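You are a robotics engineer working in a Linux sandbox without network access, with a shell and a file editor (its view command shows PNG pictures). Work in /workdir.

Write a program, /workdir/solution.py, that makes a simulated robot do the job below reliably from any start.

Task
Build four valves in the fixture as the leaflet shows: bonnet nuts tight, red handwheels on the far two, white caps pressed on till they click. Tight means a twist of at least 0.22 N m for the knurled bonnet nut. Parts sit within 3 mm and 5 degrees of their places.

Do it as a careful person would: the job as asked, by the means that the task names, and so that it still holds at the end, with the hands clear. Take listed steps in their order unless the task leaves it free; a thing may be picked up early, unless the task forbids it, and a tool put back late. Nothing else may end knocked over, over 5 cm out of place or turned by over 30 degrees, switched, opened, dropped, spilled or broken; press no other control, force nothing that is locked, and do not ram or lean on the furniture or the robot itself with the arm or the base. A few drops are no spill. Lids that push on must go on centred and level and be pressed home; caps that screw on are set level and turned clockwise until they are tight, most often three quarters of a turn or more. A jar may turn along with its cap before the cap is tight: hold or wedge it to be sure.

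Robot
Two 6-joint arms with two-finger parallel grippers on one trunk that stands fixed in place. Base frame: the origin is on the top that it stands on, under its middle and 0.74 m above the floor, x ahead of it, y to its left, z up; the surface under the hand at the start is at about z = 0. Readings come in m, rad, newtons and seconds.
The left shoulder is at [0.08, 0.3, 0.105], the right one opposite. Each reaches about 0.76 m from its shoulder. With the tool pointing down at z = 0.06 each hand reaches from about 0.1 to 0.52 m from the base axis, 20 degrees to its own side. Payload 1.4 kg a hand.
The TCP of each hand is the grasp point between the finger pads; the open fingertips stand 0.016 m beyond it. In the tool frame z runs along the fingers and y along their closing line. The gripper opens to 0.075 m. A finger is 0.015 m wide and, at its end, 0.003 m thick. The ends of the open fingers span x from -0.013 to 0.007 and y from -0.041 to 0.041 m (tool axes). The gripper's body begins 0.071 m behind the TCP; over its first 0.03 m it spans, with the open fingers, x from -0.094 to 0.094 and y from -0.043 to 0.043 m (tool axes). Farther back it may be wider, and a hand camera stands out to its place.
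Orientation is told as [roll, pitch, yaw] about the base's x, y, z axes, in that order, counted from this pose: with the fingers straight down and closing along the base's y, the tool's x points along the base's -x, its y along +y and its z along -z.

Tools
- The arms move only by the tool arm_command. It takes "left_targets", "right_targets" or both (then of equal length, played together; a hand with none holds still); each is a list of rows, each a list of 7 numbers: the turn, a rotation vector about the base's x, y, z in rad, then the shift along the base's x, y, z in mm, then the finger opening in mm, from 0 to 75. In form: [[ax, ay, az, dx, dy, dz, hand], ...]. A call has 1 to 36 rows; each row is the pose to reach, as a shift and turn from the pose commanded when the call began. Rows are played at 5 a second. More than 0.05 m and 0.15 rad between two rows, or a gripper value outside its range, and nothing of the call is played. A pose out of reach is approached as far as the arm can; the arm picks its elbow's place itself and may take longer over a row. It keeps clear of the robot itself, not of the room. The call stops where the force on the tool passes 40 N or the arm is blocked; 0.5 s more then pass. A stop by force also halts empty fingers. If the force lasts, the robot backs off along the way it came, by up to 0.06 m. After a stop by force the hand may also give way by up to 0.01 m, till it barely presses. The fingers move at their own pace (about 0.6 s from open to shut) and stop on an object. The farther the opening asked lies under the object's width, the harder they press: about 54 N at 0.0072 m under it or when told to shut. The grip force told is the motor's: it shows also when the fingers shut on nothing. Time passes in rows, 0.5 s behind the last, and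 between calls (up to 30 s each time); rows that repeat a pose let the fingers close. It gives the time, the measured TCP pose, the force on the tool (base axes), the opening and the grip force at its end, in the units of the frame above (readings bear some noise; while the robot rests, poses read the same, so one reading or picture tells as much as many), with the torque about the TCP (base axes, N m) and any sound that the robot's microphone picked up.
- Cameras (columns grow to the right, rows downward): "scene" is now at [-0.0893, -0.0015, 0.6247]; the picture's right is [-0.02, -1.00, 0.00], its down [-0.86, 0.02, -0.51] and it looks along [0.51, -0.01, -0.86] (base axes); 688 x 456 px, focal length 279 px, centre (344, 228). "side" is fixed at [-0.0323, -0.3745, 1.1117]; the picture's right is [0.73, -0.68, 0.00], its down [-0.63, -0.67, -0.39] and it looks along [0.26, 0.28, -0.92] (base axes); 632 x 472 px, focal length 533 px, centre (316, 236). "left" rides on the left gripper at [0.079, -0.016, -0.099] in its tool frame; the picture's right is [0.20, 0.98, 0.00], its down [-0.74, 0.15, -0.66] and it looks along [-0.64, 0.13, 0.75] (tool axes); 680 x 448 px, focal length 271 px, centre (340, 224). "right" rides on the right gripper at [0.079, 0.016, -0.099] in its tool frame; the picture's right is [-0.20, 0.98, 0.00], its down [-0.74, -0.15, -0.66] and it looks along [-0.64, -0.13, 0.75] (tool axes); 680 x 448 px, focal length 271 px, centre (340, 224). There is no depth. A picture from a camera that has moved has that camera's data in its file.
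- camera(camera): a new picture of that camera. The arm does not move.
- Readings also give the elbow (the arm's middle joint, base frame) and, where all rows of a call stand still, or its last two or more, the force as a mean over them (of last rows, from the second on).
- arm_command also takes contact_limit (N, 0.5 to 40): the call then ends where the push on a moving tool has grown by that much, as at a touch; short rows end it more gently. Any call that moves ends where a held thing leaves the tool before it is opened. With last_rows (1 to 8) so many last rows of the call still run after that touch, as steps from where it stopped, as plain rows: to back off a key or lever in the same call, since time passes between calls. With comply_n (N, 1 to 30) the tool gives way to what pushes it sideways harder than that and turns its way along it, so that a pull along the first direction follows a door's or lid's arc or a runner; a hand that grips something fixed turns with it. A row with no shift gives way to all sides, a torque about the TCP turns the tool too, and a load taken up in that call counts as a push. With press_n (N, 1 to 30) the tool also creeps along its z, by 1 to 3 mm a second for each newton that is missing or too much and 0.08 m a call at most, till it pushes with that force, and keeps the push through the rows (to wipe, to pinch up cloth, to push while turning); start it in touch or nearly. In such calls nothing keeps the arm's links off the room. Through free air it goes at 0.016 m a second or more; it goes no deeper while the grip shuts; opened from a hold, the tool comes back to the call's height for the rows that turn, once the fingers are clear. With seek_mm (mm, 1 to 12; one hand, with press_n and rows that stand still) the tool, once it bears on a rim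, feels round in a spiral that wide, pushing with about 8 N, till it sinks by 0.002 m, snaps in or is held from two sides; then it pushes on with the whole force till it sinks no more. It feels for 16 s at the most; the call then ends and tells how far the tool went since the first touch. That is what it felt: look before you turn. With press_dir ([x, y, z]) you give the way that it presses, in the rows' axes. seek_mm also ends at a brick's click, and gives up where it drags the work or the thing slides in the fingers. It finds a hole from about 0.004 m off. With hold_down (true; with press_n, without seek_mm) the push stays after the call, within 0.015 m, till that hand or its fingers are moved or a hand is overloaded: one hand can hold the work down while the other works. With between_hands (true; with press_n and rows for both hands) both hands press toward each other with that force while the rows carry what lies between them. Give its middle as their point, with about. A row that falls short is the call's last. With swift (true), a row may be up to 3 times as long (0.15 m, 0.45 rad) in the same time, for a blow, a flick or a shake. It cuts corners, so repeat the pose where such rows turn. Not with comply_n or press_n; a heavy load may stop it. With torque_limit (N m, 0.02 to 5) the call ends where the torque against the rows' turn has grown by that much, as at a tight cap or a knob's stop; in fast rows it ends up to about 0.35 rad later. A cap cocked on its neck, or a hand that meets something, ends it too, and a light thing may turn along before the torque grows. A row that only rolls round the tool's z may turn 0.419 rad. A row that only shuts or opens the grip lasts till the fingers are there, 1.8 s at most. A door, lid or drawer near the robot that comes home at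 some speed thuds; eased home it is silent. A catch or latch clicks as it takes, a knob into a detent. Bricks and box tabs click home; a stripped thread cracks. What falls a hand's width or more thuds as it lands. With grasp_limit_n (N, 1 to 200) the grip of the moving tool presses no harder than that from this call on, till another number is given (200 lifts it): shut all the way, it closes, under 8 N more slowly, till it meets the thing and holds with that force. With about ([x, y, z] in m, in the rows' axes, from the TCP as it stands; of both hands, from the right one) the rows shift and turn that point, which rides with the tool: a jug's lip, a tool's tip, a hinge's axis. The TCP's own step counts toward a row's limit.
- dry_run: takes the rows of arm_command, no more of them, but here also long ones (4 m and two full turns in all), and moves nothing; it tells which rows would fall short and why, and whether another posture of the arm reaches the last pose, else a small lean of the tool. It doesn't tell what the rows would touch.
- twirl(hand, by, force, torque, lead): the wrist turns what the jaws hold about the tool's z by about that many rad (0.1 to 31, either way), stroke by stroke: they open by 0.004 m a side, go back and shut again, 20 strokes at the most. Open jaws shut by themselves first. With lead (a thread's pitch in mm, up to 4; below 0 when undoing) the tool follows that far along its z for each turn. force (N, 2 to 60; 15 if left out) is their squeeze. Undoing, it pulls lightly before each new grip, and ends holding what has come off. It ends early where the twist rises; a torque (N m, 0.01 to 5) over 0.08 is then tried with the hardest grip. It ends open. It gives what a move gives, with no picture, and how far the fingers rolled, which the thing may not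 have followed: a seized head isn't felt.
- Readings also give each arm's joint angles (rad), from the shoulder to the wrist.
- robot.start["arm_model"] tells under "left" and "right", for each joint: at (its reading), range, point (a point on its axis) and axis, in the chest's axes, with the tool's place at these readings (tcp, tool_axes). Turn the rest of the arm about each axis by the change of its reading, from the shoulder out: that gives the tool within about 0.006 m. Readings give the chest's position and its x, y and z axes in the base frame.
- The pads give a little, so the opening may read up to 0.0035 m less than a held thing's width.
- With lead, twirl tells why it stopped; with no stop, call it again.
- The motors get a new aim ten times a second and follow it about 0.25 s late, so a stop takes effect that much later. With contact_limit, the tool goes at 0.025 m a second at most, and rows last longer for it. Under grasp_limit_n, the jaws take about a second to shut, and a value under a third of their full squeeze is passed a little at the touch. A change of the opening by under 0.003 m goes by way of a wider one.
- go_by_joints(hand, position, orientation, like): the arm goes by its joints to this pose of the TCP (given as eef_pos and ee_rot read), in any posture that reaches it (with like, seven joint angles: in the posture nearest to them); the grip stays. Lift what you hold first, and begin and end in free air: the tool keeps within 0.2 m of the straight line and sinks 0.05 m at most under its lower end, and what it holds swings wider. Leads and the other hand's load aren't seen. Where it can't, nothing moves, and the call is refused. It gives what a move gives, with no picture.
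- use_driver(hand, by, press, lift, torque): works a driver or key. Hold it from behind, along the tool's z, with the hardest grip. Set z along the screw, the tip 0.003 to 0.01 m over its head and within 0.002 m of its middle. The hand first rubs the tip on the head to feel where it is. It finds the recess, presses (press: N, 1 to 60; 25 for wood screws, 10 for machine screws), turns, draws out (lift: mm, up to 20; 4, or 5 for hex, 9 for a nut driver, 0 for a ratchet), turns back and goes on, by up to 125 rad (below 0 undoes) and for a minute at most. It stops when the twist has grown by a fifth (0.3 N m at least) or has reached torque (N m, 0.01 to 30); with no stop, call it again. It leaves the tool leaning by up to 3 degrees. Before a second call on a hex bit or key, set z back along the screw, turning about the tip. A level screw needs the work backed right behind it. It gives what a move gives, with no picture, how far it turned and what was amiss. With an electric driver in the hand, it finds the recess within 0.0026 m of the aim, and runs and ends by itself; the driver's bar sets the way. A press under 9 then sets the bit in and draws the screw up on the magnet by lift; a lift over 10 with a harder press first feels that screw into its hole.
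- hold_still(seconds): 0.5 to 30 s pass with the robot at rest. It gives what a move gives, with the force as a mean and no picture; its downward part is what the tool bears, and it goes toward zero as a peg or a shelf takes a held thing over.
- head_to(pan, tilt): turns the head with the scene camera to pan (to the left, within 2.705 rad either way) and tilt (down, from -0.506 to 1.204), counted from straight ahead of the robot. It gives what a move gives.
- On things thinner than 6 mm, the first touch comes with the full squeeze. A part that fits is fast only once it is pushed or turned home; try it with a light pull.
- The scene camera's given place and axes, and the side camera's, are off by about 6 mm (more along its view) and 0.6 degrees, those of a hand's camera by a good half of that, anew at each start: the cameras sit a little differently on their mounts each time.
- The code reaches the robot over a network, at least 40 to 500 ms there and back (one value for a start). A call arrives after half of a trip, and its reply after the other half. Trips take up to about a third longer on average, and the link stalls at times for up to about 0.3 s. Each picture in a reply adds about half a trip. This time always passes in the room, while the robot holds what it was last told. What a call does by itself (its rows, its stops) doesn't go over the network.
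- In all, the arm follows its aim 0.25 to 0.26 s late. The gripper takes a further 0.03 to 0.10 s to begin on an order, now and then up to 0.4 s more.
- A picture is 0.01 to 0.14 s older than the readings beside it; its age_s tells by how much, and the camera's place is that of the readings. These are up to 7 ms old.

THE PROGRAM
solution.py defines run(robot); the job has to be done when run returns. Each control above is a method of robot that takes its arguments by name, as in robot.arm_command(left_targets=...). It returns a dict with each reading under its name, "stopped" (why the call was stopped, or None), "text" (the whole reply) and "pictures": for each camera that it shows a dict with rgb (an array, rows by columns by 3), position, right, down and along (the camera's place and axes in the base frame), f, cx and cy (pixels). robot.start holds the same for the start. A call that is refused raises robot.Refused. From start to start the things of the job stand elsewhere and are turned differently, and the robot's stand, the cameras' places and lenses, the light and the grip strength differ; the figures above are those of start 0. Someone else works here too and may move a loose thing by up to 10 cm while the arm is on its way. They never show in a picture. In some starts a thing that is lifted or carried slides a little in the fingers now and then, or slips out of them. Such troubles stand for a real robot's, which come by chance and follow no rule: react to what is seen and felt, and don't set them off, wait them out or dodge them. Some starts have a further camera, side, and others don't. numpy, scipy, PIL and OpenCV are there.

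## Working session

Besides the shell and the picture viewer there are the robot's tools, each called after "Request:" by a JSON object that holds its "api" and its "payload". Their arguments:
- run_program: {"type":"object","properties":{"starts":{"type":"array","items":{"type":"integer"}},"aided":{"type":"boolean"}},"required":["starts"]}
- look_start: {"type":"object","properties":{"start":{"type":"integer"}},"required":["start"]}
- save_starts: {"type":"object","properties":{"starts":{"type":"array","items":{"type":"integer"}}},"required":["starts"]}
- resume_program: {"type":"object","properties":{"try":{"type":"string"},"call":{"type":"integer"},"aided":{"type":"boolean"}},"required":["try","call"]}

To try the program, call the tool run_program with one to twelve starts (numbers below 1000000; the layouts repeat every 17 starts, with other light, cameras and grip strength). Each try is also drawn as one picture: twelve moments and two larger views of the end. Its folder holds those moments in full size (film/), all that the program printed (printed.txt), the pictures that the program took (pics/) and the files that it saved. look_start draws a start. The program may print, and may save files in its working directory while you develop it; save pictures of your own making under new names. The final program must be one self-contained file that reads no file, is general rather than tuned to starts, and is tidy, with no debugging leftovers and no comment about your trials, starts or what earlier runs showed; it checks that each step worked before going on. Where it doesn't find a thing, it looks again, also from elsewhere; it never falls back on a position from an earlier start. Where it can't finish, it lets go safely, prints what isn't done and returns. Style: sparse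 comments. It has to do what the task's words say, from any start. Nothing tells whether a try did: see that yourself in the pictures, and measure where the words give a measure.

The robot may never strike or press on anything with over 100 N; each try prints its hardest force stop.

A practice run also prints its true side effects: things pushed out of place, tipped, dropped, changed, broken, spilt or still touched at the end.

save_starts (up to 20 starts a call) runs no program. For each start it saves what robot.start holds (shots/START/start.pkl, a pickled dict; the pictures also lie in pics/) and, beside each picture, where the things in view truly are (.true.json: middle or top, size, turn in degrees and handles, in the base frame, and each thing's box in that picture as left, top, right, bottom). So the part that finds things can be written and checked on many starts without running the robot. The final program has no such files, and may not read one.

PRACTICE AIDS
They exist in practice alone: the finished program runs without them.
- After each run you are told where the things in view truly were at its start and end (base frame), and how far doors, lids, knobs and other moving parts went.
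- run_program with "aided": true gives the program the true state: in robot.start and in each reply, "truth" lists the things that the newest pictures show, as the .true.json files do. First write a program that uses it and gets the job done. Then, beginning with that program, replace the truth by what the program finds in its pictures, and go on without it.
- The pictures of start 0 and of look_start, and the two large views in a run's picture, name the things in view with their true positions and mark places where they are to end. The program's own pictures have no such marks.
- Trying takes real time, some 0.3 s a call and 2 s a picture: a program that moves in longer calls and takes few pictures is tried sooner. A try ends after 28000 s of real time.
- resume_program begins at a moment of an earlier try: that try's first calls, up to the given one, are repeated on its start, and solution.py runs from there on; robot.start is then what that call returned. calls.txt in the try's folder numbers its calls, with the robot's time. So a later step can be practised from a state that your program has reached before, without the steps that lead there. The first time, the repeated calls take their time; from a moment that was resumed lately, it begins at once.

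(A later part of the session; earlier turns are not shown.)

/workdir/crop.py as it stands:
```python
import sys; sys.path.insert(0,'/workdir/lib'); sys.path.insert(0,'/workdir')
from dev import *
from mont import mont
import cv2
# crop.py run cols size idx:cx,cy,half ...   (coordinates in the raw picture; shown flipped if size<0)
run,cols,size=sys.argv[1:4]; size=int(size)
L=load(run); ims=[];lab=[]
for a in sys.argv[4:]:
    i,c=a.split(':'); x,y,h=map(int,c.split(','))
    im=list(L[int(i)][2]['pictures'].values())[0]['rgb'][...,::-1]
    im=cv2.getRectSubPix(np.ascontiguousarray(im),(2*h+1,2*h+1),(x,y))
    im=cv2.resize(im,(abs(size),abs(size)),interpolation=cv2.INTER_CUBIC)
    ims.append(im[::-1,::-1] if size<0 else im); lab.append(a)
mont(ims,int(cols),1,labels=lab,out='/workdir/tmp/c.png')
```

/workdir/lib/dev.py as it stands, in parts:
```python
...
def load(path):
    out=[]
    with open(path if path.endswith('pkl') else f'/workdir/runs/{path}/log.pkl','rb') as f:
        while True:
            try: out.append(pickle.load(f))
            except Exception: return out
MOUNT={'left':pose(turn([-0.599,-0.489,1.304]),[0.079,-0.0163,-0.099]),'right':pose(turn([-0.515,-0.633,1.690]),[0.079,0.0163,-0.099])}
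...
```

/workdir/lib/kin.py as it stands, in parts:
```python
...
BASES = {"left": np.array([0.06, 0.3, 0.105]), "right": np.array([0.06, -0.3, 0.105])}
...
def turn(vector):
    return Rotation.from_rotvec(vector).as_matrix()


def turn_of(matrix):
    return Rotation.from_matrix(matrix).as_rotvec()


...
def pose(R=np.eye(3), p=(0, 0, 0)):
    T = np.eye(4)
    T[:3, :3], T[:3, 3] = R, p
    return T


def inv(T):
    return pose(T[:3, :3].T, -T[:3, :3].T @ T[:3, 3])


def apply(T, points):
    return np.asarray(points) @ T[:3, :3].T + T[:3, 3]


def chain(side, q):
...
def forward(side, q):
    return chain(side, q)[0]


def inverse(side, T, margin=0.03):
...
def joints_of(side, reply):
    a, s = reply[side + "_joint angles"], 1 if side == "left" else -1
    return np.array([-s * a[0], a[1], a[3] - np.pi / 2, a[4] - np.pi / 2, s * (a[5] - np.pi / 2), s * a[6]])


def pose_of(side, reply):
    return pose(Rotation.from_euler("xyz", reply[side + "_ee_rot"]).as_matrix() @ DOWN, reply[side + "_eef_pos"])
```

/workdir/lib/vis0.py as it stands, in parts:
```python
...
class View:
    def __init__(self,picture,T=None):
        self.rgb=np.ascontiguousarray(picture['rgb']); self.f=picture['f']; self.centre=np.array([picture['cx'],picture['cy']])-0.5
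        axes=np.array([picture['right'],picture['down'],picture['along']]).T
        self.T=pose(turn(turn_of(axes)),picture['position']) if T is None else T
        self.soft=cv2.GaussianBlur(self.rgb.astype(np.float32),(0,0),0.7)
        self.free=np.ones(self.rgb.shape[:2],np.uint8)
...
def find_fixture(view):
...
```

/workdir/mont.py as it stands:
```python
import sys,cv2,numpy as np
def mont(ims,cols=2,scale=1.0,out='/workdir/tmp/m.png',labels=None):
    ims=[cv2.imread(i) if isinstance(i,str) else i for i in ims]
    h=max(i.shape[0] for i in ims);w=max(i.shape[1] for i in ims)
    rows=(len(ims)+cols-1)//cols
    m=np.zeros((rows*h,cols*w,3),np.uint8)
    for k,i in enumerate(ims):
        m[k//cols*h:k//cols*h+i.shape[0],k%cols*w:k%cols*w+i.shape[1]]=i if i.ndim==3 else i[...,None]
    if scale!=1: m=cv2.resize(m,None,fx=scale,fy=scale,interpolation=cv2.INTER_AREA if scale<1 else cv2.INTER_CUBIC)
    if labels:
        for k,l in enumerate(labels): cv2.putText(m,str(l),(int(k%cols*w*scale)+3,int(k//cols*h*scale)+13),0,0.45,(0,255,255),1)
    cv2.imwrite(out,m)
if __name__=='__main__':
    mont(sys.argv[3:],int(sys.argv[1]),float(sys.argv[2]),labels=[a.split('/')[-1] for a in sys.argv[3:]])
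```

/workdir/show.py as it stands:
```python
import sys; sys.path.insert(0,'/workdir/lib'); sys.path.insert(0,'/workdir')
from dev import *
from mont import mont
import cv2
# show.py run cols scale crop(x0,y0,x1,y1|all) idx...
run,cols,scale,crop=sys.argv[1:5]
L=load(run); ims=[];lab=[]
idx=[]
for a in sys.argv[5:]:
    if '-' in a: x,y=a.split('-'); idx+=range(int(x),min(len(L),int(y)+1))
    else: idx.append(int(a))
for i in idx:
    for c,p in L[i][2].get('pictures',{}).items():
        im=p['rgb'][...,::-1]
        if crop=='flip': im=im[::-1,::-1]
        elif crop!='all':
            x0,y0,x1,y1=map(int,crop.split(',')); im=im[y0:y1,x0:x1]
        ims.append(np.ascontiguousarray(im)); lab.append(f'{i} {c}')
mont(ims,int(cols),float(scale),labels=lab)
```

```bash
cd /workdir
cat > lib/vis.py <<'EOF'
import cv2
from kin import *

PLATE_TOP = 0.0142
NESTS = np.array([[0.048, 0.055], [0.048, -0.055], [-0.048, 0.055], [-0.048, -0.055]])
PLATE = np.array([[-0.1029, -0.1041, 0], [0.0794, 0.1041, PLATE_TOP]])
BLOCKS = np.array([[[x + cx - l, y + s * cy - w, PLATE_TOP], [x + cx + l, y + s * cy + w, PLATE_TOP + 0.011]]
                   for x, y in NESTS for s in (-1, 1)
                   for cx, cy, l, w in ((-0.02115, 0.02165, 0.00887, 0.00936), (0.0158, 0.0235, 0.0035, 0.0085))])


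def unit(v):
    return v / np.maximum(np.linalg.norm(v, axis=-1, keepdims=True), 1e-12)


def sample(image, pixels, how=cv2.INTER_LINEAR):
    pixels = np.clip(pixels, -9999, 9999).astype(np.float32)
    if pixels.ndim == 2:
        return sample(image, pixels[None], how)[0]
    return cv2.remap(image, pixels[..., 0], pixels[..., 1], how)


def corners(box):
    return np.array([[x, y, z] for x in box[:, 0] for y in box[:, 1] for z in box[:, 2]])


class View:
    def __init__(self, picture, T=None):
        self.rgb = np.ascontiguousarray(picture["rgb"])
        self.f, self.centre = picture["f"], np.array([picture["cx"], picture["cy"]]) - 0.5
        axes = np.array([picture["right"], picture["down"], picture["along"]]).T
        self.T = pose(turn(turn_of(axes)), picture["position"]) if T is None else T
        self.soft = cv2.GaussianBlur(self.rgb.astype(np.float32), (0, 0), 0.7)
        self.free = np.zeros(self.rgb.shape[:2], np.uint8)
        self.free[3:-3, 3:-3] = 1

    def project(self, points):
        local = apply(inv(self.T), points)
        return local[..., :2] / np.maximum(local[..., 2:], 0.004) * self.f + self.centre

    def rays(self, pixels):
        flat = (np.asarray(pixels, float) - self.centre) / self.f
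        return unit(np.concatenate([flat, np.ones_like(flat[..., :1])], -1) @ self.T[:3, :3].T)

    def on_level(self, pixels, z):
        rays = self.rays(pixels)
        return self.T[:3, 3] + rays * (z - self.T[2, 3]) / np.minimum(rays[..., 2:], -0.01)

    def cover(self, hulls, grow=0):
        mask = np.zeros(self.rgb.shape[:2], np.uint8)
        for hull in hulls:
            if apply(inv(self.T), hull)[:, 2].max() > 0.004:
                outline = cv2.convexHull((np.clip(self.project(hull), -9999, 9999) * 16).astype(np.int32))
                cv2.fillConvexPoly(mask, outline, 1, shift=4)
        return cv2.dilate(mask, cv2.getStructuringElement(cv2.MORPH_ELLIPSE, (2 * grow + 1,) * 2)) if grow else mask


def block_edges(eye):
    """Points, tangents and contrast signs of the edges of the fixture's blocks that an eye sees."""
    rows = []
    for (x0, y0, z0), (x1, y1, z1) in BLOCKS:
        ring = np.array([[x1, y1], [x0, y1], [x0, y0], [x1, y0]])
        seen = [eye[1] > y1, eye[0] < x0, eye[1] < y0, eye[0] > x1]
        for i in range(4):
            a, b, following = ring[i], ring[(i + 1) % 4], seen[(i + 1) % 4]
            lines = [((*a, z1), (*b, z1))]
            if seen[i]:
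                lines.append(((*a, z0), (*b, z0)))
            if seen[i] != following:
                lines.append(((*b, z0), (*b, z1)) if seen[i] else ((*b, z1), (*b, z0)))
            for start, end in np.array(lines):
                count = 5 if np.linalg.norm(end - start) > 0.012 else 2
                rows += [(*(start + t * (end - start)), *unit(end - start), 1) for t in (np.arange(count) + 1) / (count + 1)]
    return np.array(rows)


def shown_edges(view, edges, T, free):
    rows = edges(apply(inv(T), view.T[:3, 3]))
    points = apply(T, rows[:, :3])
    pixels = view.project(points)
    along = unit(view.project(points + rows[:, 3:6] @ T[:3, :3].T * 1e-5) - pixels)
    keep = sample(free, pixels, cv2.INTER_NEAREST) > 0
    return points[keep], pixels[keep], (along[:, ::-1] * [1, -1])[keep], rows[keep, 6]


def moved(T, twist, pivot):
    R = turn(twist[:3])
    return pose(R, pivot - R @ pivot + twist[3:]) @ T


def best_shift(view, edges, T, shifts, free):
    """The one of the given shifts of a model that lays most of its edges on edges of the picture."""
    points, _, normals, signs = shown_edges(view, edges, T, np.ones_like(free))
    if len(points) < 10:
        return T, 0.0
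    if not hasattr(view, "slopes"):
        light = np.log(cv2.GaussianBlur(view.soft, (0, 0), 1.0) + 20)
        view.slopes = [cv2.Sobel(light, -1, 1, 0) / 8, cv2.Sobel(light, -1, 0, 1) / 8]
    step = 1 + len(points) // 250
    pixels, (nx, ny), signs = view.project(points[::step] + shifts[:, None]), normals[::step].T[:, :, None], signs[::step]
    gx, gy = (sample(slope, pixels) for slope in view.slopes)
    across = gx * nx + gy * ny
    strength = np.where(signs == 0, np.linalg.norm(across, axis=2), np.maximum(across.sum(2) * signs / 3 ** 0.5, 0))
    match = (strength ** 2 / ((gx ** 2 + gy ** 2).sum(2) + 0.04 ** 2)) ** 2
    seen = sample(free, pixels, cv2.INTER_NEAREST)
    scores = (match * seen).sum(1) / (seen.sum(1) + 0.1 * seen.shape[1])
    k = scores.argmax()
    return pose(p=shifts[k]) @ T, scores[k]


def fit_edges(view, edges, T, spread, free, pivot=None, reaches=(5, 4, 3, 2, 1.5, 1.5), start=None):
    """Pose that lays a model's edges on the picture's, the share and number that fit, and the pose's covariance."""
    pivot = T[:3, 3] if pivot is None else pivot
    prior, twist = np.diag(1 / np.square(spread)), np.zeros(6)
    if start is not None:
        change = start @ inv(T)
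        twist = np.r_[turn_of(change[:3, :3]), apply(change, pivot) - pivot]
    for reach in reaches:
        points, pixels, normals, signs = shown_edges(view, edges, moved(T, twist, pivot), free)
        if len(points) < 10:
            return T, 0.0, 0, np.linalg.inv(prior)
        steps = np.arange(-reach - 0.75, reach + 0.76, 0.25)
        profile = sample(view.soft, pixels[:, None] + normals[:, None] * steps[:, None], cv2.INTER_CUBIC)
        jump = profile[:, 4:] - profile[:, :-4]
        strength = np.where(signs[:, None] == 0, np.linalg.norm(jump, axis=2), jump.sum(2) * signs[:, None] / 3 ** 0.5)
        before, here, after, steps = strength[:, :-2], strength[:, 1:-1], strength[:, 2:], steps[3:-3]
        peaks = np.where((here >= before) & (here > after) & (here > 5), here, 0)
        k = (np.arange(len(points)), (np.sqrt(peaks) * np.exp(-0.5 * (steps / reach) ** 2)).argmax(1))
        bend = np.minimum(before[k] - 2 * here[k] + after[k], -1e-6)
        offsets = steps[k[1]] + 0.25 * np.clip(0.5 * (before[k] - after[k]) / bend, -1, 1)
        trust = peaks[k] ** 2 / (peaks[k] ** 2 + 15.0 ** 2)
        slope = np.stack([((view.project(points + d * 1e-5) - pixels) * normals).sum(1) / 1e-5 for d in np.eye(3)], 1)
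        J = np.c_[np.cross(points - pivot - twist[3:], slope), slope]
        change = np.zeros(6)
        for scale in np.geomspace(reach, max(0.35, reach / 4), 5):
            weights = trust / (1 + ((offsets - J @ change) / scale) ** 2) ** 2 / 0.7 ** 2
            information = J.T @ (J * weights[:, None]) + prior
            change = np.linalg.solve(information, J.T @ (weights * offsets) - prior @ twist)
        twist = np.r_[turn_of(turn(change[:3]) @ turn(twist[:3])), twist[3:] + change[3:]]
    good = (np.abs(offsets - J @ change) < 0.7) & (peaks[k] > 8)
    return moved(T, twist, pivot), good.mean(), good.sum(), np.linalg.inv(information)


def grid(reach, step, axes=np.eye(3)[:2]):
    ticks = np.arange(-round(reach / step), round(reach / step) + 1) * step
    return np.stack(np.meshgrid(ticks, ticks), -1).reshape(-1, 2) @ axes
EOF
cat >> lib/dev.py <<'EOF'
def overlay(view,items,scale=2,box=None,free=None):
    import cv2
    from vis import shown_edges
    im=cv2.resize(view.rgb[...,::-1],None,fx=scale,fy=scale,interpolation=cv2.INTER_CUBIC)
    for k,(edges,T) in enumerate(items):
        _,px,_,_=shown_edges(view,edges,T,view.free if free is None else free)
        for u in px: cv2.circle(im,tuple((((u+.5)*scale-.5)*16).astype(int)),12,[(0,0,255),(255,0,255),(0,255,255)][k%3],-1,cv2.LINE_AA,4)
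    if box is not None:
        x,y,h=box; im=cv2.getRectSubPix(im,(int(2*h*scale),)*2,(int(x*scale),int(y*scale)))
    return im
EOF
cat > tmp/c1.py <<'EOF'
import sys; sys.path.insert(0,'/workdir/lib'); sys.path.insert(0,'/workdir')
from dev import *
from vis import *
from vis0 import find_fixture
out={}
for s in (0,3,5,12):
    L=load(f'004_start{s}')
    F=[find_fixture(View(o['pictures']['scene']))[1] for n,k,o in L if 'scene' in o.get('pictures',{})][-1]
    cmd={k:pose_of(k,L[0][2]) for k in BASES}
    for side in BASES:
        out[s,side]=[];corr=np.eye(3);bad=0;np_=0
        for i,(n,k,o) in enumerate(L):
            if n=='arm_command' and side+'_targets' in k:
                r=k[side+'_targets'][-1]; cmd[side]=pose(turn(r[:3])@cmd[side][:3,:3],cmd[side][:3,3]+np.array(r[3:6])/1000)
            if n=='camera' and k['camera']==side:
                np_+=1
                if np_<=4: continue
                v=View(o['pictures'][side]); N=v.T.copy()
                cv2.fillPoly(v.free,[np.array([[320,168],[360,168],[390,240],[440,300],[520,310],[520,448],[160,448],[160,320],[240,300],[265,260]])],0)
                best=None
                for rv in [np.zeros(3)]+[np.array(x)*0.05 for x in ([1,0,0],[-1,0,0],[0,1,0],[0,-1,0],[0,0,1],[0,0,-1])]:
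                    T0=moved(F,np.r_[rv,0,0,0],N[:3,3])
                    T,sc=best_shift(v,block_edges,T0,grid(0.04,0.002),v.free)
                    r=fit_edges(v,block_edges,T,[.1]*3+[.03]*3,v.free,reaches=(10,8,6,4,3,2,1.5,1.5))
                    if best is None or r[1]>best[1]: best=r
                    if r[1]>0.75: break
                if best[1]<0.7: bad+=1; continue
                out[s,side].append(dict(i=i,k=np_-5,C=inv(best[0])@N,N=N,q=joints_of(side,L[i-1][2]),qc=inverse(side,cmd[side],-0.1),o={a:b for a,b in L[i-1][2].items() if a.startswith(side)},F=F,share=best[1],rows=L[i-1][1][side+'_targets'],cmd=cmd[side]))
        print(s,side,len(out[s,side]),bad,np.median([d['share'] for d in out[s,side]]))
pickle.dump(out,open('tmp/cal.pkl','wb'))
EOF
time python3 tmp/c1.py
```

```text
0 left 22 0 0.8682921241386603
0 right 63 0 0.876010781671159
3 left 63 0 0.9525222551928784
3 right 22 0 0.8802123566743916
5 left 57 6 0.8425
5 right 22 0 0.9314304177797912
12 left 58 5 0.7718857528867873
12 right 22 0 0.8656353424932304
real	1m20.365s
user	1m18.984s
sys	0m4.212s
```

```bash
cd /workdir; cat > tmp/c2.py <<'EOF'
import sys; sys.path.insert(0,'/workdir/lib'); sys.path.insert(0,'/workdir')
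from dev import *
np.set_printoptions(precision=1,suppress=True,linewidth=200,floatmode='fixed',sign=' ')
D=pickle.load(open('tmp/cal.pkl','rb'))
f=lambda a,n=6:''.join(f'{x:{n}.1f}' for x in a)
for key in [(0,'right')]:
    for d in D[key]:
        qt=inverse(key[1],d['F']@d['C']@inv(MOUNT[key[1]]),-0.3)
        qn=inverse(key[1],d['N']@inv(MOUNT[key[1]]),-0.3)
        if d['k']<22 and d['k']%2: continue
        print(f"{d['k']:2d}",''.join(f'{x:6.2f}' for x in d['q']),'|',f((d['q']-d['qc'])*1000,5),'|',f((qt-qn)*1000))
EOF
python3 tmp/c2.py
```

```text
 0   1.02  0.04  0.27 -0.57 -0.30 -1.65 |  -0.4 -8.4 14.4 -6.2  1.3  1.2 |  -22.3  62.3 -69.4  82.1 -27.2  59.1
 2   1.00  0.70 -0.68 -0.32 -0.01 -1.16 |   3.5 -3.8 -1.4 -0.9 -7.6-11.1 |  -13.8 114.3-199.9 173.0 -35.6  51.2
 4   0.49  0.21  0.01 -0.48  0.37 -1.00 |  -0.4  9.2 -5.0  5.0 -2.2  1.0 |    4.8  75.5-106.9 114.5 -37.8  38.6
 6   1.00  0.36 -0.37 -0.17 -0.13 -0.87 |  -0.7-10.4 14.6-10.6  3.1 -0.1 |  -15.9  77.1-112.9 118.8 -35.1  52.0
 8   1.35  0.67 -0.61 -0.22 -0.23 -0.65 |   4.1 -7.7  2.3  2.3  3.7 -7.9 |  -21.6  63.3 -97.3 117.9 -39.8  60.1
10   0.60  0.48 -0.34 -0.26  0.24 -0.24 |  -5.8 -6.5  6.5 -5.2 -0.8  0.3 |   -4.0  88.1-145.1 139.0 -43.9  40.2
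12   0.75 -0.21  0.28 -0.33  0.10 -0.07 |  -4.6  5.4 -0.6  2.6 -3.7 -9.1 |  -23.2  61.1 -55.6  76.3 -37.2  58.5
14   1.11  0.10  0.02 -0.23 -0.20  0.16 |  -0.8  8.3  2.4 -0.4  9.0 -4.9 |  -33.2  49.8 -59.5  83.3 -40.0  68.9
16   0.33 -0.03  0.25 -0.44  0.22  0.33 |   3.5  5.1 -8.9 10.1 -2.8 -0.2 |    9.9  64.8 -73.1  83.3 -42.5  29.5
18  -0.16 -0.28  0.38 -0.13  0.23  0.91 |  -0.4  2.1 -0.2 -5.6 -4.9 -0.6 |   50.2  53.2 -47.7  50.2 -35.8 -13.8
20   1.12  0.34 -0.06 -0.17 -0.35  1.46 |  -4.0 -8.9  8.0 -7.3  6.8 -1.1 |  -35.0  56.4 -85.9  83.3 -47.4  72.4
22   0.68  0.58 -0.40 -0.18 -0.00 -0.18 |   2.9 -7.3  5.4 -2.7 -3.2  1.1 |   -1.5  93.1-158.2 141.2 -42.6  41.5
23   0.74  0.58 -0.39 -0.18 -0.00 -0.18 |  -1.1 -3.3 14.4 -3.7 -2.2  1.1 |   -9.9  88.8-150.5 137.8 -42.5  44.7
24   0.72  0.58 -0.40 -0.18 -0.00 -0.18 |  -0.1 -7.3 11.4 -5.7 -0.2  3.1 |   -3.1  90.1-153.8 140.4 -43.1  42.5
25   0.70  0.58 -0.40 -0.18 -0.00 -0.18 |   1.9 -5.3  9.4 -3.7 -0.2  5.1 |   -2.7  91.9-156.0 140.4 -43.0  41.7
26   0.70  0.58 -0.40 -0.18 -0.00 -0.18 |   4.9 -7.3  9.4 -5.7 -2.2 -0.9 |   -1.7  91.1-154.4 140.3 -41.5  41.3
27   0.68  0.58 -0.40 -0.18 -0.00 -0.18 |   2.9 -7.3  7.4 -3.7 -0.2 -0.9 |   -2.1  90.2-154.4 139.7 -41.8  41.4
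28   0.62  0.58 -0.40 -0.18 -0.00 -0.18 |   1.9 -5.3  5.4 -2.7 -0.2  1.1 |    0.4  95.2-162.7 143.8 -41.4  38.5
29   0.64  0.58 -0.40 -0.18 -0.00 -0.18 |  -2.1 -3.3  4.4 -5.7 -2.2 -0.9 |   -4.6  93.4-159.7 143.4 -41.2  39.2
30   0.66  0.58 -0.40 -0.18 -0.00 -0.18 |  -1.1 -3.3  4.4 -2.7 -0.2 -0.9 |   -5.7  92.9-159.2 144.1 -42.3  39.7
31   0.67  0.58 -0.40 -0.18 -0.00 -0.18 |   0.9 -3.3  2.4 -2.7 -0.2 -1.9 |   -5.3  92.5-158.2 142.5 -41.9  40.3
32   0.68  0.58 -0.40 -0.18 -0.00 -0.18 |  -0.1 -3.3  4.4 -5.7 -0.2 -1.9 |   -5.7  92.9-158.1 143.0 -42.0  40.5
33   0.68  0.58 -0.40 -0.18  0.06 -0.18 |  -0.1 -3.3  5.4 -2.7 -0.2 -3.9 |   -6.6  93.4-160.6 144.4 -43.1  42.6
34   0.68  0.59 -0.41 -0.18  0.04 -0.18 |   0.9 -0.3  0.4  1.3  3.8 -1.9 |   -5.8  93.7-159.9 142.6 -41.9  42.1
35   0.68  0.58 -0.40 -0.18  0.02 -0.18 |  -0.1 -1.3  2.4  1.3  4.8 -0.9 |   -5.8  94.0-160.3 144.2 -40.5  42.0
36   0.68  0.58 -0.40 -0.18  0.02 -0.18 |  -0.1 -1.3  2.4  1.3  5.8 -0.9 |   -4.8  91.6-156.1 140.6 -41.0  41.2
37   0.68  0.58 -0.40 -0.18  0.01 -0.18 |  -2.1 -1.3  2.4  1.3  8.8 -0.9 |   -4.3  92.9-158.4 141.3 -40.7  41.5
38   0.68  0.58 -0.40 -0.18 -0.06 -0.18 |   0.9 -1.3  4.4 -0.7  3.8 -0.9 |   -4.5  93.1-158.0 141.4 -40.0  40.4
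39   0.68  0.58 -0.40 -0.18 -0.04 -0.18 |  -2.1 -1.3  2.4 -2.7 -3.2 -1.9 |   -4.7  93.1-156.3 140.5 -41.3  41.2
40   0.68  0.58 -0.40 -0.18 -0.02 -0.18 |  -0.1 -1.3  4.4  1.3 -4.2 -1.9 |   -4.4  92.7-158.1 141.7 -42.9  40.4
41   0.68  0.58 -0.41 -0.18 -0.01 -0.18 |  -2.1 -1.3 -1.6 -0.7 -2.2 -0.9 |   -4.4  94.1-159.4 144.1 -43.4  40.3
42   0.68  0.58 -0.40 -0.18 -0.01 -0.18 |  -0.1 -1.3  2.4 -2.7 -5.2 -1.9 |   -4.3  91.9-156.7 141.0 -42.5  41.0
43   0.68  0.58 -0.40 -0.18 -0.00 -0.12 |  -0.1 -1.3  4.4 -0.7 -0.2 -2.9 |   -4.5  91.8-156.0 141.6 -43.0  41.0
44   0.68  0.59 -0.41 -0.18  0.00 -0.14 |  -2.1 -0.3  0.4  1.3  1.8  5.1 |   -3.7  90.5-155.2 140.7 -42.9  41.5
45   0.68  0.59 -0.41 -0.18 -0.00 -0.16 |   0.9 -0.3  0.4 -0.7 -0.2 -0.9 |   -5.7  92.1-158.0 142.5 -41.6  41.7
46   0.68  0.59 -0.41 -0.18 -0.00 -0.17 |  -0.1 -0.3  0.4 -0.7 -0.2  5.1 |   -4.5  91.9-156.9 141.6 -41.6  41.6
47   0.68  0.58 -0.41 -0.18  0.00 -0.18 |  -0.1 -1.3  0.4  1.3  1.8  5.1 |   -6.3  92.1-157.7 143.6 -41.8  41.6
48   0.68  0.58 -0.41 -0.18 -0.00 -0.23 |  -0.1 -1.3  0.4  1.3 -0.2  7.1 |   -3.5  92.7-158.4 142.1 -41.6  40.6
49   0.68  0.58 -0.41 -0.18  0.00 -0.22 |  -2.1 -1.3  0.4 -2.7  1.8 -0.9 |   -4.1  92.7-157.7 143.0 -41.1  40.8
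50   0.68  0.59 -0.41 -0.18 -0.00 -0.21 |  -2.1 -0.3  0.4  1.3 -0.2 -4.9 |   -4.0  93.3-159.4 142.8 -41.3  40.7
51   0.68  0.59 -0.41 -0.18 -0.00 -0.20 |  -2.1 -0.3  0.4  1.3 -0.2 -3.9 |   -3.9  91.6-157.2 140.5 -41.5  40.7
52   0.68  0.58 -0.41 -0.18 -0.00 -0.19 |  -0.1 -1.3  0.4  1.3 -0.2 -6.9 |   -3.1  93.2-159.3 142.6 -42.3  39.4
53   0.68  0.58 -0.40 -0.13  0.00 -0.18 |  -0.1 -1.3  2.4 -8.7  1.8 -3.9 |   -3.4  94.2-160.1 140.3 -42.7  40.2
54   0.68  0.58 -0.40 -0.14  0.00 -0.18 |  -2.1 -1.3  4.4  3.3  1.8 -1.9 |   -3.7  92.7-158.9 141.3 -42.8  40.6
55   0.68  0.58 -0.40 -0.16  0.00 -0.18 |  -2.1 -1.3  4.4  0.3  1.8 -1.9 |   -2.3  93.5-160.2 142.2 -43.1  39.7
56   0.68  0.59 -0.41 -0.17  0.00 -0.18 |  -0.1 -0.3  0.4  3.3  1.8  1.1 |   -2.5  92.6-158.8 143.0 -41.9  40.4
57   0.68  0.59 -0.41 -0.17  0.00 -0.18 |  -0.1 -0.3  0.4  6.3  1.8  1.1 |   -4.7  92.1-158.0 141.8 -42.2  41.2
58   0.68  0.59 -0.41 -0.23 -0.00 -0.18 |  -2.1  1.7 -1.6  7.3 -2.2  1.1 |   -4.8  92.1-156.3 144.1 -40.9  41.1
59   0.68  0.58 -0.39 -0.23 -0.00 -0.18 |   0.9 -1.3 12.4 -7.7 -0.2 -0.9 |   -2.1  90.4-154.6 140.2 -40.8  40.6
60   0.68  0.58 -0.40 -0.21 -0.00 -0.18 |  -2.1 -1.3  9.4 -6.7 -0.2  1.1 |   -4.1  91.4-156.8 140.9 -41.5  40.6
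61   0.68  0.58 -0.41 -0.19  0.00 -0.18 |   0.9 -1.3  0.4 -0.7  1.8 -0.9 |   -5.1  91.5-156.4 140.8 -41.7  40.8
62   0.68  0.58 -0.41 -0.18  0.00 -0.18 |  -0.1 -1.3  0.4 -3.7  1.8  1.1 |   -4.2  92.5-158.4 141.8 -42.0  40.4
```

```bash
cd /workdir; cat > tmp/c3.py <<'EOF'
import sys; sys.path.insert(0,'/workdir/lib'); sys.path.insert(0,'/workdir')
from dev import *
from scipy.optimize import least_squares
D=pickle.load(open('tmp/cal.pkl','rb'))
f=lambda a,n=6:''.join(f'{x:{n}.1f}' for x in a)
def grav(side,q):
    T,P,A=chain(side,q)
    ms=[(1,1.2,(P[1]+P[2])/2),(2,1.0,(P[2]+P[3])/2),(3,0.45,(P[3]+P[4])/2),(4,0.4,P[4]+0.02*T[:3,2]),(5,0.8,P[4]+0.08*T[:3,2]+0.01*T[:3,0])]
    return np.array([sum(m*np.cross(c-P[j],[0,0,-9.81])@A[j] for k,m,c in ms if k>=j) for j in range(6)])
groups=dict(F=[.02,.02,.03],mount=[.005]*3+[.003]*3,off=[.05]*6,sag=[0,.01,.01,.03,.03,.03],back=[.01]*6,gain=[.02]*6,base=[.02,.02,.005],sin=[.01]*24,link=[.003]*3)
for key,dd in D.items():
    side=key[1]
    for d in dd:
        d['qn']=inverse(side,d['N']@inv(MOUNT[side]),-0.3); d['g']=grav(side,d['qn'])
    s=np.zeros(6);last=None
    for d in dd:
        r=d['rows'];R=turn(r[-1][:3]).T@d['cmd'][:3,:3];p=d['cmd'][:3,3]-np.array(r[-1][3:6])/1000
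        for x in r[:-1]+[None]:
            q=d['qn'] if x is None else inverse(side,pose(turn(x[:3])@R,p+np.array(x[3:6])/1000),-.3)
            if last is not None: s=np.clip(s+(q-last)/0.004,-1,1)
            last=q
        d['s']=s
    dd=[d for d in dd if d['k']<33]
    for use in (['F','mount','off'],['F','mount','off','sag'],['F','mount','off','sag','back'],['F','mount','off','sag','back','gain'],['F','mount','off','sag','back','base'],['F','mount','off','sag','back','gain','sin','base']):
        def un(x):
            P={k:np.zeros(len(v)) for k,v in groups.items()};i=0
            for k in use: n=len(groups[k]);P[k]=x[i:i+n]*groups[k];i+=n
            return P
        def res(x):
            P=un(x);o=[]
            F=dd[0]['F']@pose(turn([*P['base'][:2],P['F'][2]]),[*P['F'][:2],P['base'][2]]);M=pose(turn(P['mount'][:3])@MOUNT[side][:3,:3],MOUNT[side][:3,3]+P['mount'][3:])
            for d in dd:
                q=d['qn']
                T=forward(side,q+P['off']+P['sag']*d['g']+P['back']*d['s']+P['gain']*q+(P['sin'].reshape(4,6)*[np.sin(q),np.cos(q),np.sin(2*q),np.cos(2*q)]).sum(0));U=F@d['C']@inv(M)
                o.append(np.r_[turn_of(T[:3,:3]@U[:3,:3].T)/0.002,(T[:3,3]-U[:3,3])/0.0005])
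            return np.r_[np.ravel(o),x]
        n=sum(len(groups[k]) for k in use)
        r=least_squares(res,np.zeros(n),max_nfev=8);e=r.fun[:-n].reshape(-1,6)
        print(key,use[-1],'mrad',f(e[:,:3].std(0)*2,4),'mm',f(e[:,3:].std(0)*.5,4),end=' ');P=un(r.x)
        if use[-1]=='back': print('\n   ',*[k+f(P[k]*1000) for k in use[1:]],end='')
        if use[-1]=='gain': print(f(P['gain']*1000),end='')
        print()
    if key[0]==5: break
EOF
time python3 tmp/c3.py
```

```text
(0, 'left') off mrad  5.0 2.1 2.4 mm  0.7 0.8 1.3 
(0, 'left') sag mrad  4.1 2.1 2.4 mm  0.6 0.7 1.1 
(0, 'left') back mrad  4.1 1.7 1.9 mm  0.4 0.5 1.2 
    mount   3.9   6.9   0.4  -1.4  -0.3  -1.3 off  -6.5  -7.2 -22.6 -38.0  28.2 -26.3 sag   0.0   1.1   4.2   3.7   5.8   4.2 back  -1.9  -0.4  -0.4   0.3  -1.4  -0.5
(0, 'left') gain mrad  3.8 1.5 1.8 mm  0.4 0.4 1.1    4.2  -3.5  -5.1  -9.8 -34.5  -0.2
(0, 'left') base mrad  1.5 0.8 1.0 mm  0.3 0.2 0.3 
(0, 'left') base mrad  1.5 0.7 0.7 mm  0.2 0.2 0.3 
(0, 'right') off mrad  3.6 2.5 2.2 mm  0.6 0.9 0.7 
(0, 'right') sag mrad  2.9 1.9 2.1 mm  0.6 0.7 0.6 
(0, 'right') back mrad  2.4 1.9 1.3 mm  0.5 0.4 0.6 
    mount   5.9   0.3  -0.4   3.0   1.0  -6.0 off   1.6  -8.2   9.2  59.1 -34.2  29.7 sag   0.0   0.8   1.8  13.0  -5.0  23.4 back  -1.9  -1.1  -1.6   0.6  -1.6   0.1
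(0, 'right') gain mrad  2.4 1.9 1.2 mm  0.4 0.3 0.6    1.8  -3.0  -3.6   6.7   0.3  -0.5
(0, 'right') base mrad  1.1 1.4 1.1 mm  0.3 0.3 0.2 
(0, 'right') base mrad  1.0 1.3 0.8 mm  0.3 0.2 0.2 
(3, 'left') off mrad  3.2 2.9 2.5 mm  0.6 0.8 1.2 
(3, 'left') sag mrad  3.1 2.1 2.5 mm  0.6 0.7 1.1 
(3, 'left') back mrad  3.1 1.7 1.3 mm  0.5 0.6 1.0 
    mount  -1.1  -6.3  -0.9  -8.6   2.6   5.2 off   1.7  -7.0 -40.8 -36.2  -3.5  52.2 sag  -0.0   1.1   7.5   2.4  -2.9  -7.7 back  -2.0  -1.2  -0.4   0.8  -1.2  -1.2
(3, 'left') gain mrad  3.1 1.6 1.3 mm  0.5 0.5 1.0    0.4  -7.0  -1.0  -8.9   6.0   0.3
(3, 'left') base mrad  0.9 1.2 0.9 mm  0.3 0.3 0.2 
(3, 'left') base mrad  0.9 1.1 0.8 mm  0.2 0.3 0.2 
(3, 'right') off mrad  5.6 2.1 3.3 mm  0.7 0.9 1.2 
(3, 'right') sag mrad  5.0 2.5 3.3 mm  0.7 0.7 1.1 
(3, 'right') back mrad  4.7 2.3 2.4 mm  0.7 0.5 1.1 
    mount   2.2  -0.4   0.1   2.2   0.5  -5.6 off   6.0  -7.7  -1.7 -32.5 -25.3 -18.7 sag   0.0   1.1   2.0  -0.9  -0.8 -21.1 back  -2.3   0.3  -0.0  -1.7  -0.4   0.7
(3, 'right') gain mrad  4.7 2.2 2.4 mm  0.7 0.4 1.1   -4.1  -4.4  -2.3  -3.7 -14.6   0.5
(3, 'right') base mrad  2.2 1.7 1.3 mm  0.4 0.3 0.3 
(3, 'right') base mrad  2.0 1.6 1.2 mm  0.4 0.3 0.3 
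(5, 'left') off mrad  3.7 2.3 3.2 mm  0.8 0.8 1.0 
(5, 'left') sag mrad  3.5 1.7 3.1 mm  0.7 0.7 1.0 
(5, 'left') back mrad  3.4 1.9 2.3 mm  0.5 0.5 0.9 
    mount   4.1  -4.5   0.5  -3.2  -1.5   2.0 off   3.7   2.7 -33.2 -33.4  12.7   4.0 sag  -0.0   0.1   5.2   2.5   9.2  19.0 back  -2.2   0.1  -0.9  -1.2   0.3  -0.2
(5, 'left') gain mrad  3.4 1.7 2.3 mm  0.5 0.5 0.9    1.6  -1.9  -4.9  -0.3  -6.9  -0.8
(5, 'left') base mrad  1.8 1.4 1.0 mm  0.4 0.5 0.3 
(5, 'left') base mrad  1.6 1.3 1.0 mm  0.3 0.4 0.2 
real	0m26.157s
user	0m28.889s
sys	0m0.068s
```

```bash
cd /workdir; python3 - <<'EOF'
s=open('tmp/c3.py').read()
a=s.index("    for use in (");b=s.index("\n",a)
s=s[:a]+"    for use in (['F','mount','off','base'],['F','mount','off','base','sag'],['F','mount','off','base','sag','back'],['F','mount','off','base','sag','back','gain'],['F','mount','off','base','sag','back','link']):"+s[b:]
s=s.replace("link=[.003]*3","link=([.005]*3+[.002]*3)*5").replace("sag=[0,.01,.01,.03,.03,.03]","sag=[0,.005,.005,.01,.01,.01]")
s=s.replace(".sum(0));U",".sum(0),P['link']);U").replace("T=forward(side,q+","T=fw(side,q+").replace("    if key[0]==5: break\n","")
s=s.replace("for key,dd in","""def fw(side,q,l):
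    R,p=np.eye(3),BASES[side];l=np.r_[l,np.zeros(6)].reshape(6,6);Q=turn(AXES*q[:,None]);E=turn(l[:,:3])
    for j in range(6):
        R=R@Q[j];p=p+R@(LINKS[j]+l[j,3:]);R=R@E[j]
    return pose(R@DOWN,p)
for key,dd in""")
s=s.replace("print(key,use[-1],'mrad',f(e[:,:3].std(0)*2,4),'mm',f(e[:,3:].std(0)*.5,4),end=' ')","print(use[-1],f([e[:,:3].std()*2],4),round(e[:,3:].std()*.5,2),end=' ')").replace("        if use[-1]=='gain': print(f(P['gain']*1000),end='')\n        print()","    print(key)").replace("print('\\n   ',*[k+f(P[k]*1000) for k in use[1:]],end='')","print('\\n   ',*[k+f(P[k]*1000) for k in use[1:]])")
open('tmp/c3.py','w').write(s)
EOF
python3 tmp/c3.py
```

```text
base  2.2 0.46 sag  1.6 0.44 back  1.2 0.26 
    mount   2.8   7.8   0.4  -1.2  -0.2  -1.1 off  -2.7   7.5   2.7 -42.7  13.4 -25.9 base  -1.7  18.6  -5.5 sag  -0.0   0.4   0.6   3.7   9.8  -0.2 back  -1.9  -0.4  -0.2  -0.2  -1.3  -0.3
gain  1.1 0.24 link  1.1 0.24 (0, 'left')
base  2.2 0.57 sag  1.7 0.47 back  1.2 0.27 
    mount   4.8   3.6  -0.4   2.8   0.8  -5.2 off   0.8  -0.3   4.7  76.0 -28.4  29.4 base   0.6  11.6   1.2 sag   0.0   0.7  -0.7  12.7  11.3  -1.4 back  -2.1  -0.7  -0.3  -0.1  -0.9  -0.3
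gain  1.2 0.26 link  1.1 0.25 (0, 'right')
base  1.8 0.48 sag  1.6 0.44 back  1.0 0.28 
    mount   0.0  -3.7  -1.1  -8.5   2.7   5.4 off   3.5   1.1   0.6 -38.1 -14.0  53.4 base  -6.4  12.6  -1.9 sag  -0.0   0.5   0.1   5.8   6.9  -0.3 back  -2.1  -0.2  -0.2  -0.2  -1.1  -0.4
gain  1.0 0.28 link  1.0 0.27 (3, 'left')
base  2.9 0.52 sag  2.4 0.44 back  1.8 0.35 
    mount   3.7   0.0   0.2   2.6   0.2  -4.4 off   3.7   9.1   2.5 -30.9 -11.3 -20.0 base  -1.1  22.6  -6.7 sag   0.0   0.7   1.2   4.0  11.7   1.3 back  -2.3  -0.4  -0.5  -1.0  -1.0  -0.6
gain  1.7 0.34 link  1.7 0.33 (3, 'right')
base  2.2 0.59 sag  1.9 0.56 back  1.5 0.38 
    mount   2.5  -4.0   0.5  -2.9  -1.4   1.4 off   5.6  11.7   4.0 -43.8  -4.9   6.6 base  -4.9  21.3  -6.0 sag  -0.0   0.4   0.2   6.1  12.0  -0.4 back  -2.1  -0.3  -0.3  -0.0  -0.8   0.2
gain  1.5 0.33 link  1.3 0.3 (5, 'left')
base  2.5 0.5 sag  1.9 0.46 back  1.5 0.28 
    mount   4.7  -0.6  -0.4   2.1   2.8  -2.4 off -12.4  -1.1   2.1  10.3  40.5 -48.5 base   2.2  14.6  -1.3 sag   0.0   1.0   0.7   2.6  10.7   2.1 back  -2.2  -0.6  -0.3   0.2  -1.0  -0.7
gain  1.3 0.26 link  1.4 0.25 (5, 'right')
base  2.9 0.48 sag  2.5 0.47 back  2.1 0.39 
    mount  -0.3   1.3   0.6  -0.7   0.8   1.8 off  -5.7   4.9  -8.3   0.6   0.4 -81.9 base  -1.3  13.3  -2.7 sag  -0.0   0.8   1.0   6.7  16.7   2.3 back  -2.0  -0.6  -0.1  -0.5  -1.1  -0.5
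gain  2.1 0.38 link  2.1 0.36 (12, 'left')
base  2.3 0.44 sag  1.4 0.42 back  1.1 0.34 
    mount  -4.0   1.7   1.6  -1.0  -1.2   2.6 off   8.7   9.1  13.2 -14.7 -15.3-121.8 base  -0.4  26.1  -7.0 sag  -0.0   0.7   0.1   4.3  13.1  -0.6 back  -1.4  -0.7  -0.4  -0.3  -1.1  -0.8
gain  1.1 0.33 link  1.0 0.32 (12, 'right')
```

```bash
cd /workdir
cat > tmp/g1.py <<'EOF'
import sys; sys.path.insert(0,'/workdir/lib'); sys.path.insert(0,'/workdir')
from dev import *
from vis import *
from mont import mont
from scipy.optimize import least_squares
L=load('003_start0');M=MOUNT['right'];M=pose(turn([.0048,.0036,-.0004])@M[:3,:3],M[:3,3]+[.0028,.0008,-.0052])
v=View(L[32][2]['pictures']['right'],M)
pts=dict(A=((683,559),(322,624)),B=((815,843),(203,915)),C=((680,595),(344,660)),E=((690,560),(314,625)),F=((752,633),(257,715)),G=((1003,822),(92,905)),H=((1038,876),(48,993)))
raw=lambda p:(np.array(p)-[0,525]+.5)/2.5-.5+[140,160]
for k,(a,b) in pts.items():
    r=least_squares(lambda x:np.r_[v.project(np.array([x[0],37.35+x[1],x[2]])/1000)-raw(a),v.project(np.array([x[0],-37.35-x[1],x[2]])/1000)-raw(b)],[0,0,0.])
    print(k,r.x.round(1),r.fun.round(1))
for a,s in (((767,1007),1),((365,960),-1),((720,790),1),((355,790),-1),((680,595),1),((344,660),-1)):
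    d=v.rays(raw(a));print(((M[:3,3]+d*(s*.03735-M[1,3])/d[1])*1000).round(1))
ims=[]
for s in (3,12):
    L=load(f'004_start{s}')
    for i in (3,9,25):
        for c,p in L[i][2]['pictures'].items(): ims.append(p['rgb'][140:448,110:570,::-1])
mont(ims,3)
EOF
python3 tmp/g1.py
```

```text
A [ 6.3  0.9 14.2] [ 0.1  0.5 -0.1 -0.6]
B [  6.9   3.2 -54.5] [ 0.1  0.6 -0.1 -0.7]
C [-4.7  0.5 16.3] [ 0.3  1.8 -0.3 -2. ]
E [ 7.2  1.8 12.3] [ 0.   0.1 -0.  -0.1]
F [  8.2   6.4 -14.8] [ 0.2  1.  -0.2 -1.1]
G [ -3.5  31.2 -45.9] [-0.4 -3.8  0.5  4.6]
H [  4.6  25.1 -61.3] [ 0.3  3.1 -0.4 -3.8]
[-39.8  37.4 -53.7]
[-43.3 -37.4 -36.5]
[-23.   37.4 -20.6]
[-23.3 -37.4  -8. ]
[-2.1 37.4 14.4]
[ -4.8 -37.4  14.6]
```

View /workdir/tmp/m.png

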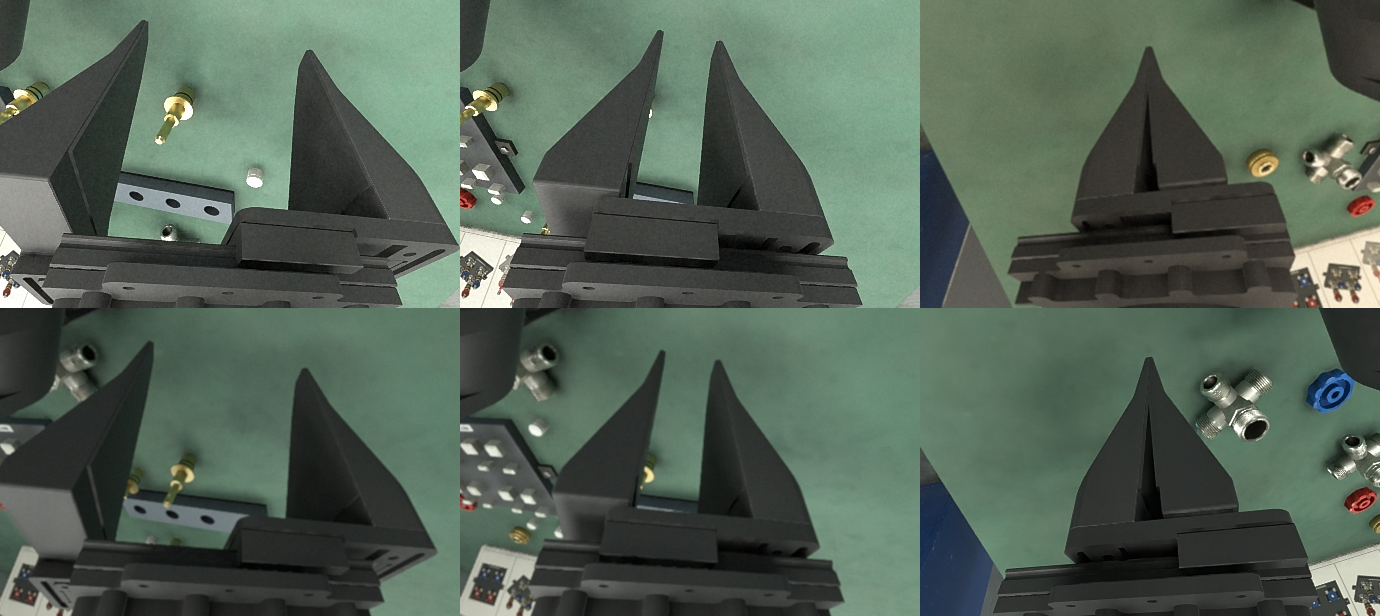

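```bash
cd /workdir; cat > tmp/g2.py <<'EOF'
import sys; sys.path.insert(0,'/workdir/lib'); sys.path.insert(0,'/workdir')
from dev import *
from vis import *
from mont import mont
from scipy.optimize import least_squares
import scipy.sparse as sp
L=load('003_start0');M=MOUNT['right'];M=pose(turn([.0048,.0036,-.0004])@M[:3,:3],M[:3,3]+[.0028,.0008,-.0052])
v=View(L[32][2]['pictures']['right'],M)
raw=lambda p:(np.array(p)-[0,525]+.5)/2.5-.5+[140,160]
V=np.zeros((2,7,3))
for k,(s,ps) in enumerate(((1,[(760,975),(680,595),(677,562),(690,558),(752,633),(1003,822),(1038,876)]),(-1,[(365,955),(344,660),(326,623),(314,625),(257,715),(92,905),(48,993)]))):
    for j,(p,u) in enumerate(zip(ps,[0,0,0,2,6.4,24,26])):
        d=v.rays(raw(p));V[k,j]=(M[:3,3]+d*(s*(.03735+u/1000)-M[1,3])/d[1])*1000;V[k,j,1]=u
def verts(V,side,w):
    m=1 if side=='right' else -1
    return (V/1000+[0,w/2,0])*np.array([[[1,m,1]],[[1,-m,1]]])
IDX=np.array([(k,j,t) for k in (0,1) for j,n in enumerate((14,5,2,10,12,4)) for t in (np.arange(n)+1)/(n+1)])
K,J,TT=IDX[:,0].astype(int),IDX[:,1].astype(int),IDX[:,2:]
def rows(V,side,w):
    X=verts(V,side,w);a,b=X[K,J],X[K,J+1]
    sg=np.where(K==0,1,-1)*(1 if side=='right' else -1)
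    vis=(J>=2)|((K==0)&(w>0.06))|((K==1)&(w>0.02))
    return np.c_[a+(b-a)*TT,unit(b-a),sg],vis
sets={}
for s in (0,3,5,12):
    L=load(f'004_start{s}')
    for i,(n,k,o) in enumerate(L[:28]):
        if n=='camera': c=k['camera']; sets.setdefault((s,c),[]).append((o['pictures'][c],L[i-1][2][c+'_gripper_width']))
import glob
for f in glob.glob('shots/*/start.pkl'):
    d=pickle.load(open(f,'rb'))
    for c in BASES: sets.setdefault((int(f.split('/')[1]),c),[]).append((d['pictures'][c],d[c+'_gripper_width']))
keys=list(sets);views={k:[(View(p,MOUNT[k[1]]),w) for p,w in sets[k]] for k in keys}
print([[w for p,w in sets[k]] for k in keys[:3]])
G={}
sh=np.array([[x,y,z] for x in range(-10,11,2) for y in range(-10,11,2) for z in range(-10,11,2)])/1000
for k in keys:
    v,w=views[k][0];e=lambda eye:rows(V,k[1],w)[0]
    T,sc=best_shift(v,e,np.eye(4),sh,v.free)
    G[k],share,_,_=fit_edges(v,e,np.eye(4),[.004]*3+[.004]*3,v.free,pivot=MOUNT[k[1]][:3,3],start=T)
    if share<0.6:print(k,sc,share)
for reach in (6,4,2,2):
    obs=[]
    for n,k in enumerate(keys):
        for v,w in views[k]:
            r,vis=rows(V,k[1],w);X=apply(G[k],r[:,:3]);u=v.project(X);nn=unit(v.project(X+r[:,3:6]*1e-5)-u)[:,::-1]*[1,-1]
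            s=np.arange(-reach-.5,reach+.51,.125);pr=sample(v.soft,u[:,None]+nn[:,None]*s[:,None],cv2.INTER_CUBIC).sum(2)
            g=(pr[:,8:]-pr[:,:-8])*r[:,6:];off=s[4:-4][g.argmax(1)];ok=vis&(g.max(1)>20)&(abs(off)<reach)
            obs.append((n,k,v,w,ok,u+nn*off[:,None],nn))
    def un(x): return x[:42].reshape(2,7,3),{k:moved(np.eye(4),y/1000,MOUNT[k[1]][:3,3]) for k,y in zip(keys,x[42:].reshape(-1,6))}
    def res(x):
        V2,G2=un(x)
        r=np.concatenate([((v.project(apply(G2[k],rows(V2,k[1],w)[0][:,:3]))-u)*nn).sum(1)[ok] for n,k,v,w,ok,u,nn in obs])/0.3
        return np.r_[np.sign(r)*np.sqrt(2*np.log1p(r*r/2)),x[42:]/4,(V2-V).ravel()/3,V2[:,:3,1].sum(0)*30]
    x0=np.r_[V.ravel(),np.ravel([np.r_[turn_of(G[k][:3,:3]),apply(G[k],MOUNT[k[1]][:3,3])-MOUNT[k[1]][:3,3]]*1000 for k in keys])]
    own=np.concatenate([[o[0]]*o[4].sum() for o in obs]).astype(int);S=np.zeros((len(res(x0)),len(x0)),bool);S[:,:42]=1
    for j in range(6): S[np.arange(len(own)),42+own*6+j]=1
    S[len(own)+np.arange(len(x0)-42),42+np.arange(len(x0)-42)]=1
    Jc=None
    x=x0
    from scipy.optimize._numdiff import approx_derivative
    for it in range(6):
        Jc=approx_derivative(res,x,method='2-point',sparsity=sp.csr_matrix(S),abs_step=1e-4);x=x-np.linalg.solve((Jc.T@Jc).toarray(),Jc.T@res(x))*(0.3 if reach>3 else .5)
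    V,G=un(x);print(reach,np.median(np.abs(res(x)[:len(own)]))*.3)
print(V.round(2).tolist());X=x[42:].reshape(-1,6);print(X.mean(0),X.std(0))
for k,y in zip(keys[:8],X): print(k,-y.round(1))
pickle.dump((V,G),open('tmp/fing.pkl','wb'))
ims=[]
for k,i in (((3,'right'),0),((12,'left'),2)):
    v,w=views[k][i];r,vis=rows(V,k[1],w);ims.append(overlay(v,[(lambda e:r[vis],G[k])],1.5)[230:600,170:870])
mont(ims,2)
EOF
time python3 tmp/g2.py
```

```text
[[0.075, 0.0501, 0.0249, 0.0, 0.075], [0.075, 0.0501, 0.0249, 0.0, 0.075], [0.0751, 0.05, 0.0252, 0.0, 0.0751]]
(2, 'right') 0.4848023655960308 0.574468085106383
(4, 'right') 0.5312078378388575 0.5957446808510638
6 0.1881584106996968
4 0.17668710046742545
2 0.15808675484537074
2 0.15546222748334787
[[[-35.68, -0.35, -41.42], [-11.01, 0.22, 13.79], [5.41, -0.1, 14.86], [7.33, 2.23, 13.72], [7.71, 6.97, -13.92], [7.91, 24.07, -55.29], [3.45, 26.45, -66.19]], [[-31.41, 0.4, -14.94], [-6.7, -0.21, 15.21], [4.61, 0.08, 16.19], [7.83, 0.94, 12.84], [7.46, 5.92, -12.96], [5.46, 23.38, -48.19], [4.37, 24.55, -61.39]]]
[ 0.5065  0.038  -0.4883  0.3011 -0.4797  0.3763] [3.8191 2.8868 3.085  3.1898 1.4074 3.6974]
(0, 'left') [ 2.6  6.5  3.  -1.2 -0.  -0.7]
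(0, 'right') [ 3.5  2.2  4.4  2.6  1.5 -5.1]
(3, 'left') [-0.1 -3.7  3.3 -8.4  2.8  5. ]
(3, 'right') [ 2.4 -1.5  3.7  2.6  0.8 -3.6]
(5, 'left') [ 2.7 -5.8  5.1 -2.5 -0.8  1.8]
(5, 'right') [ 2.3 -2.  -1.7  2.   2.6 -1.1]
(12, 'left') [ 0.7 -0.8  3.3 -0.6  1.   1.8]
(12, 'right') [-5.3  0.4 -2.7 -0.8 -1.3  3.3]
real	0m10.790s
user	0m9.163s
sys	0m1.685s
```

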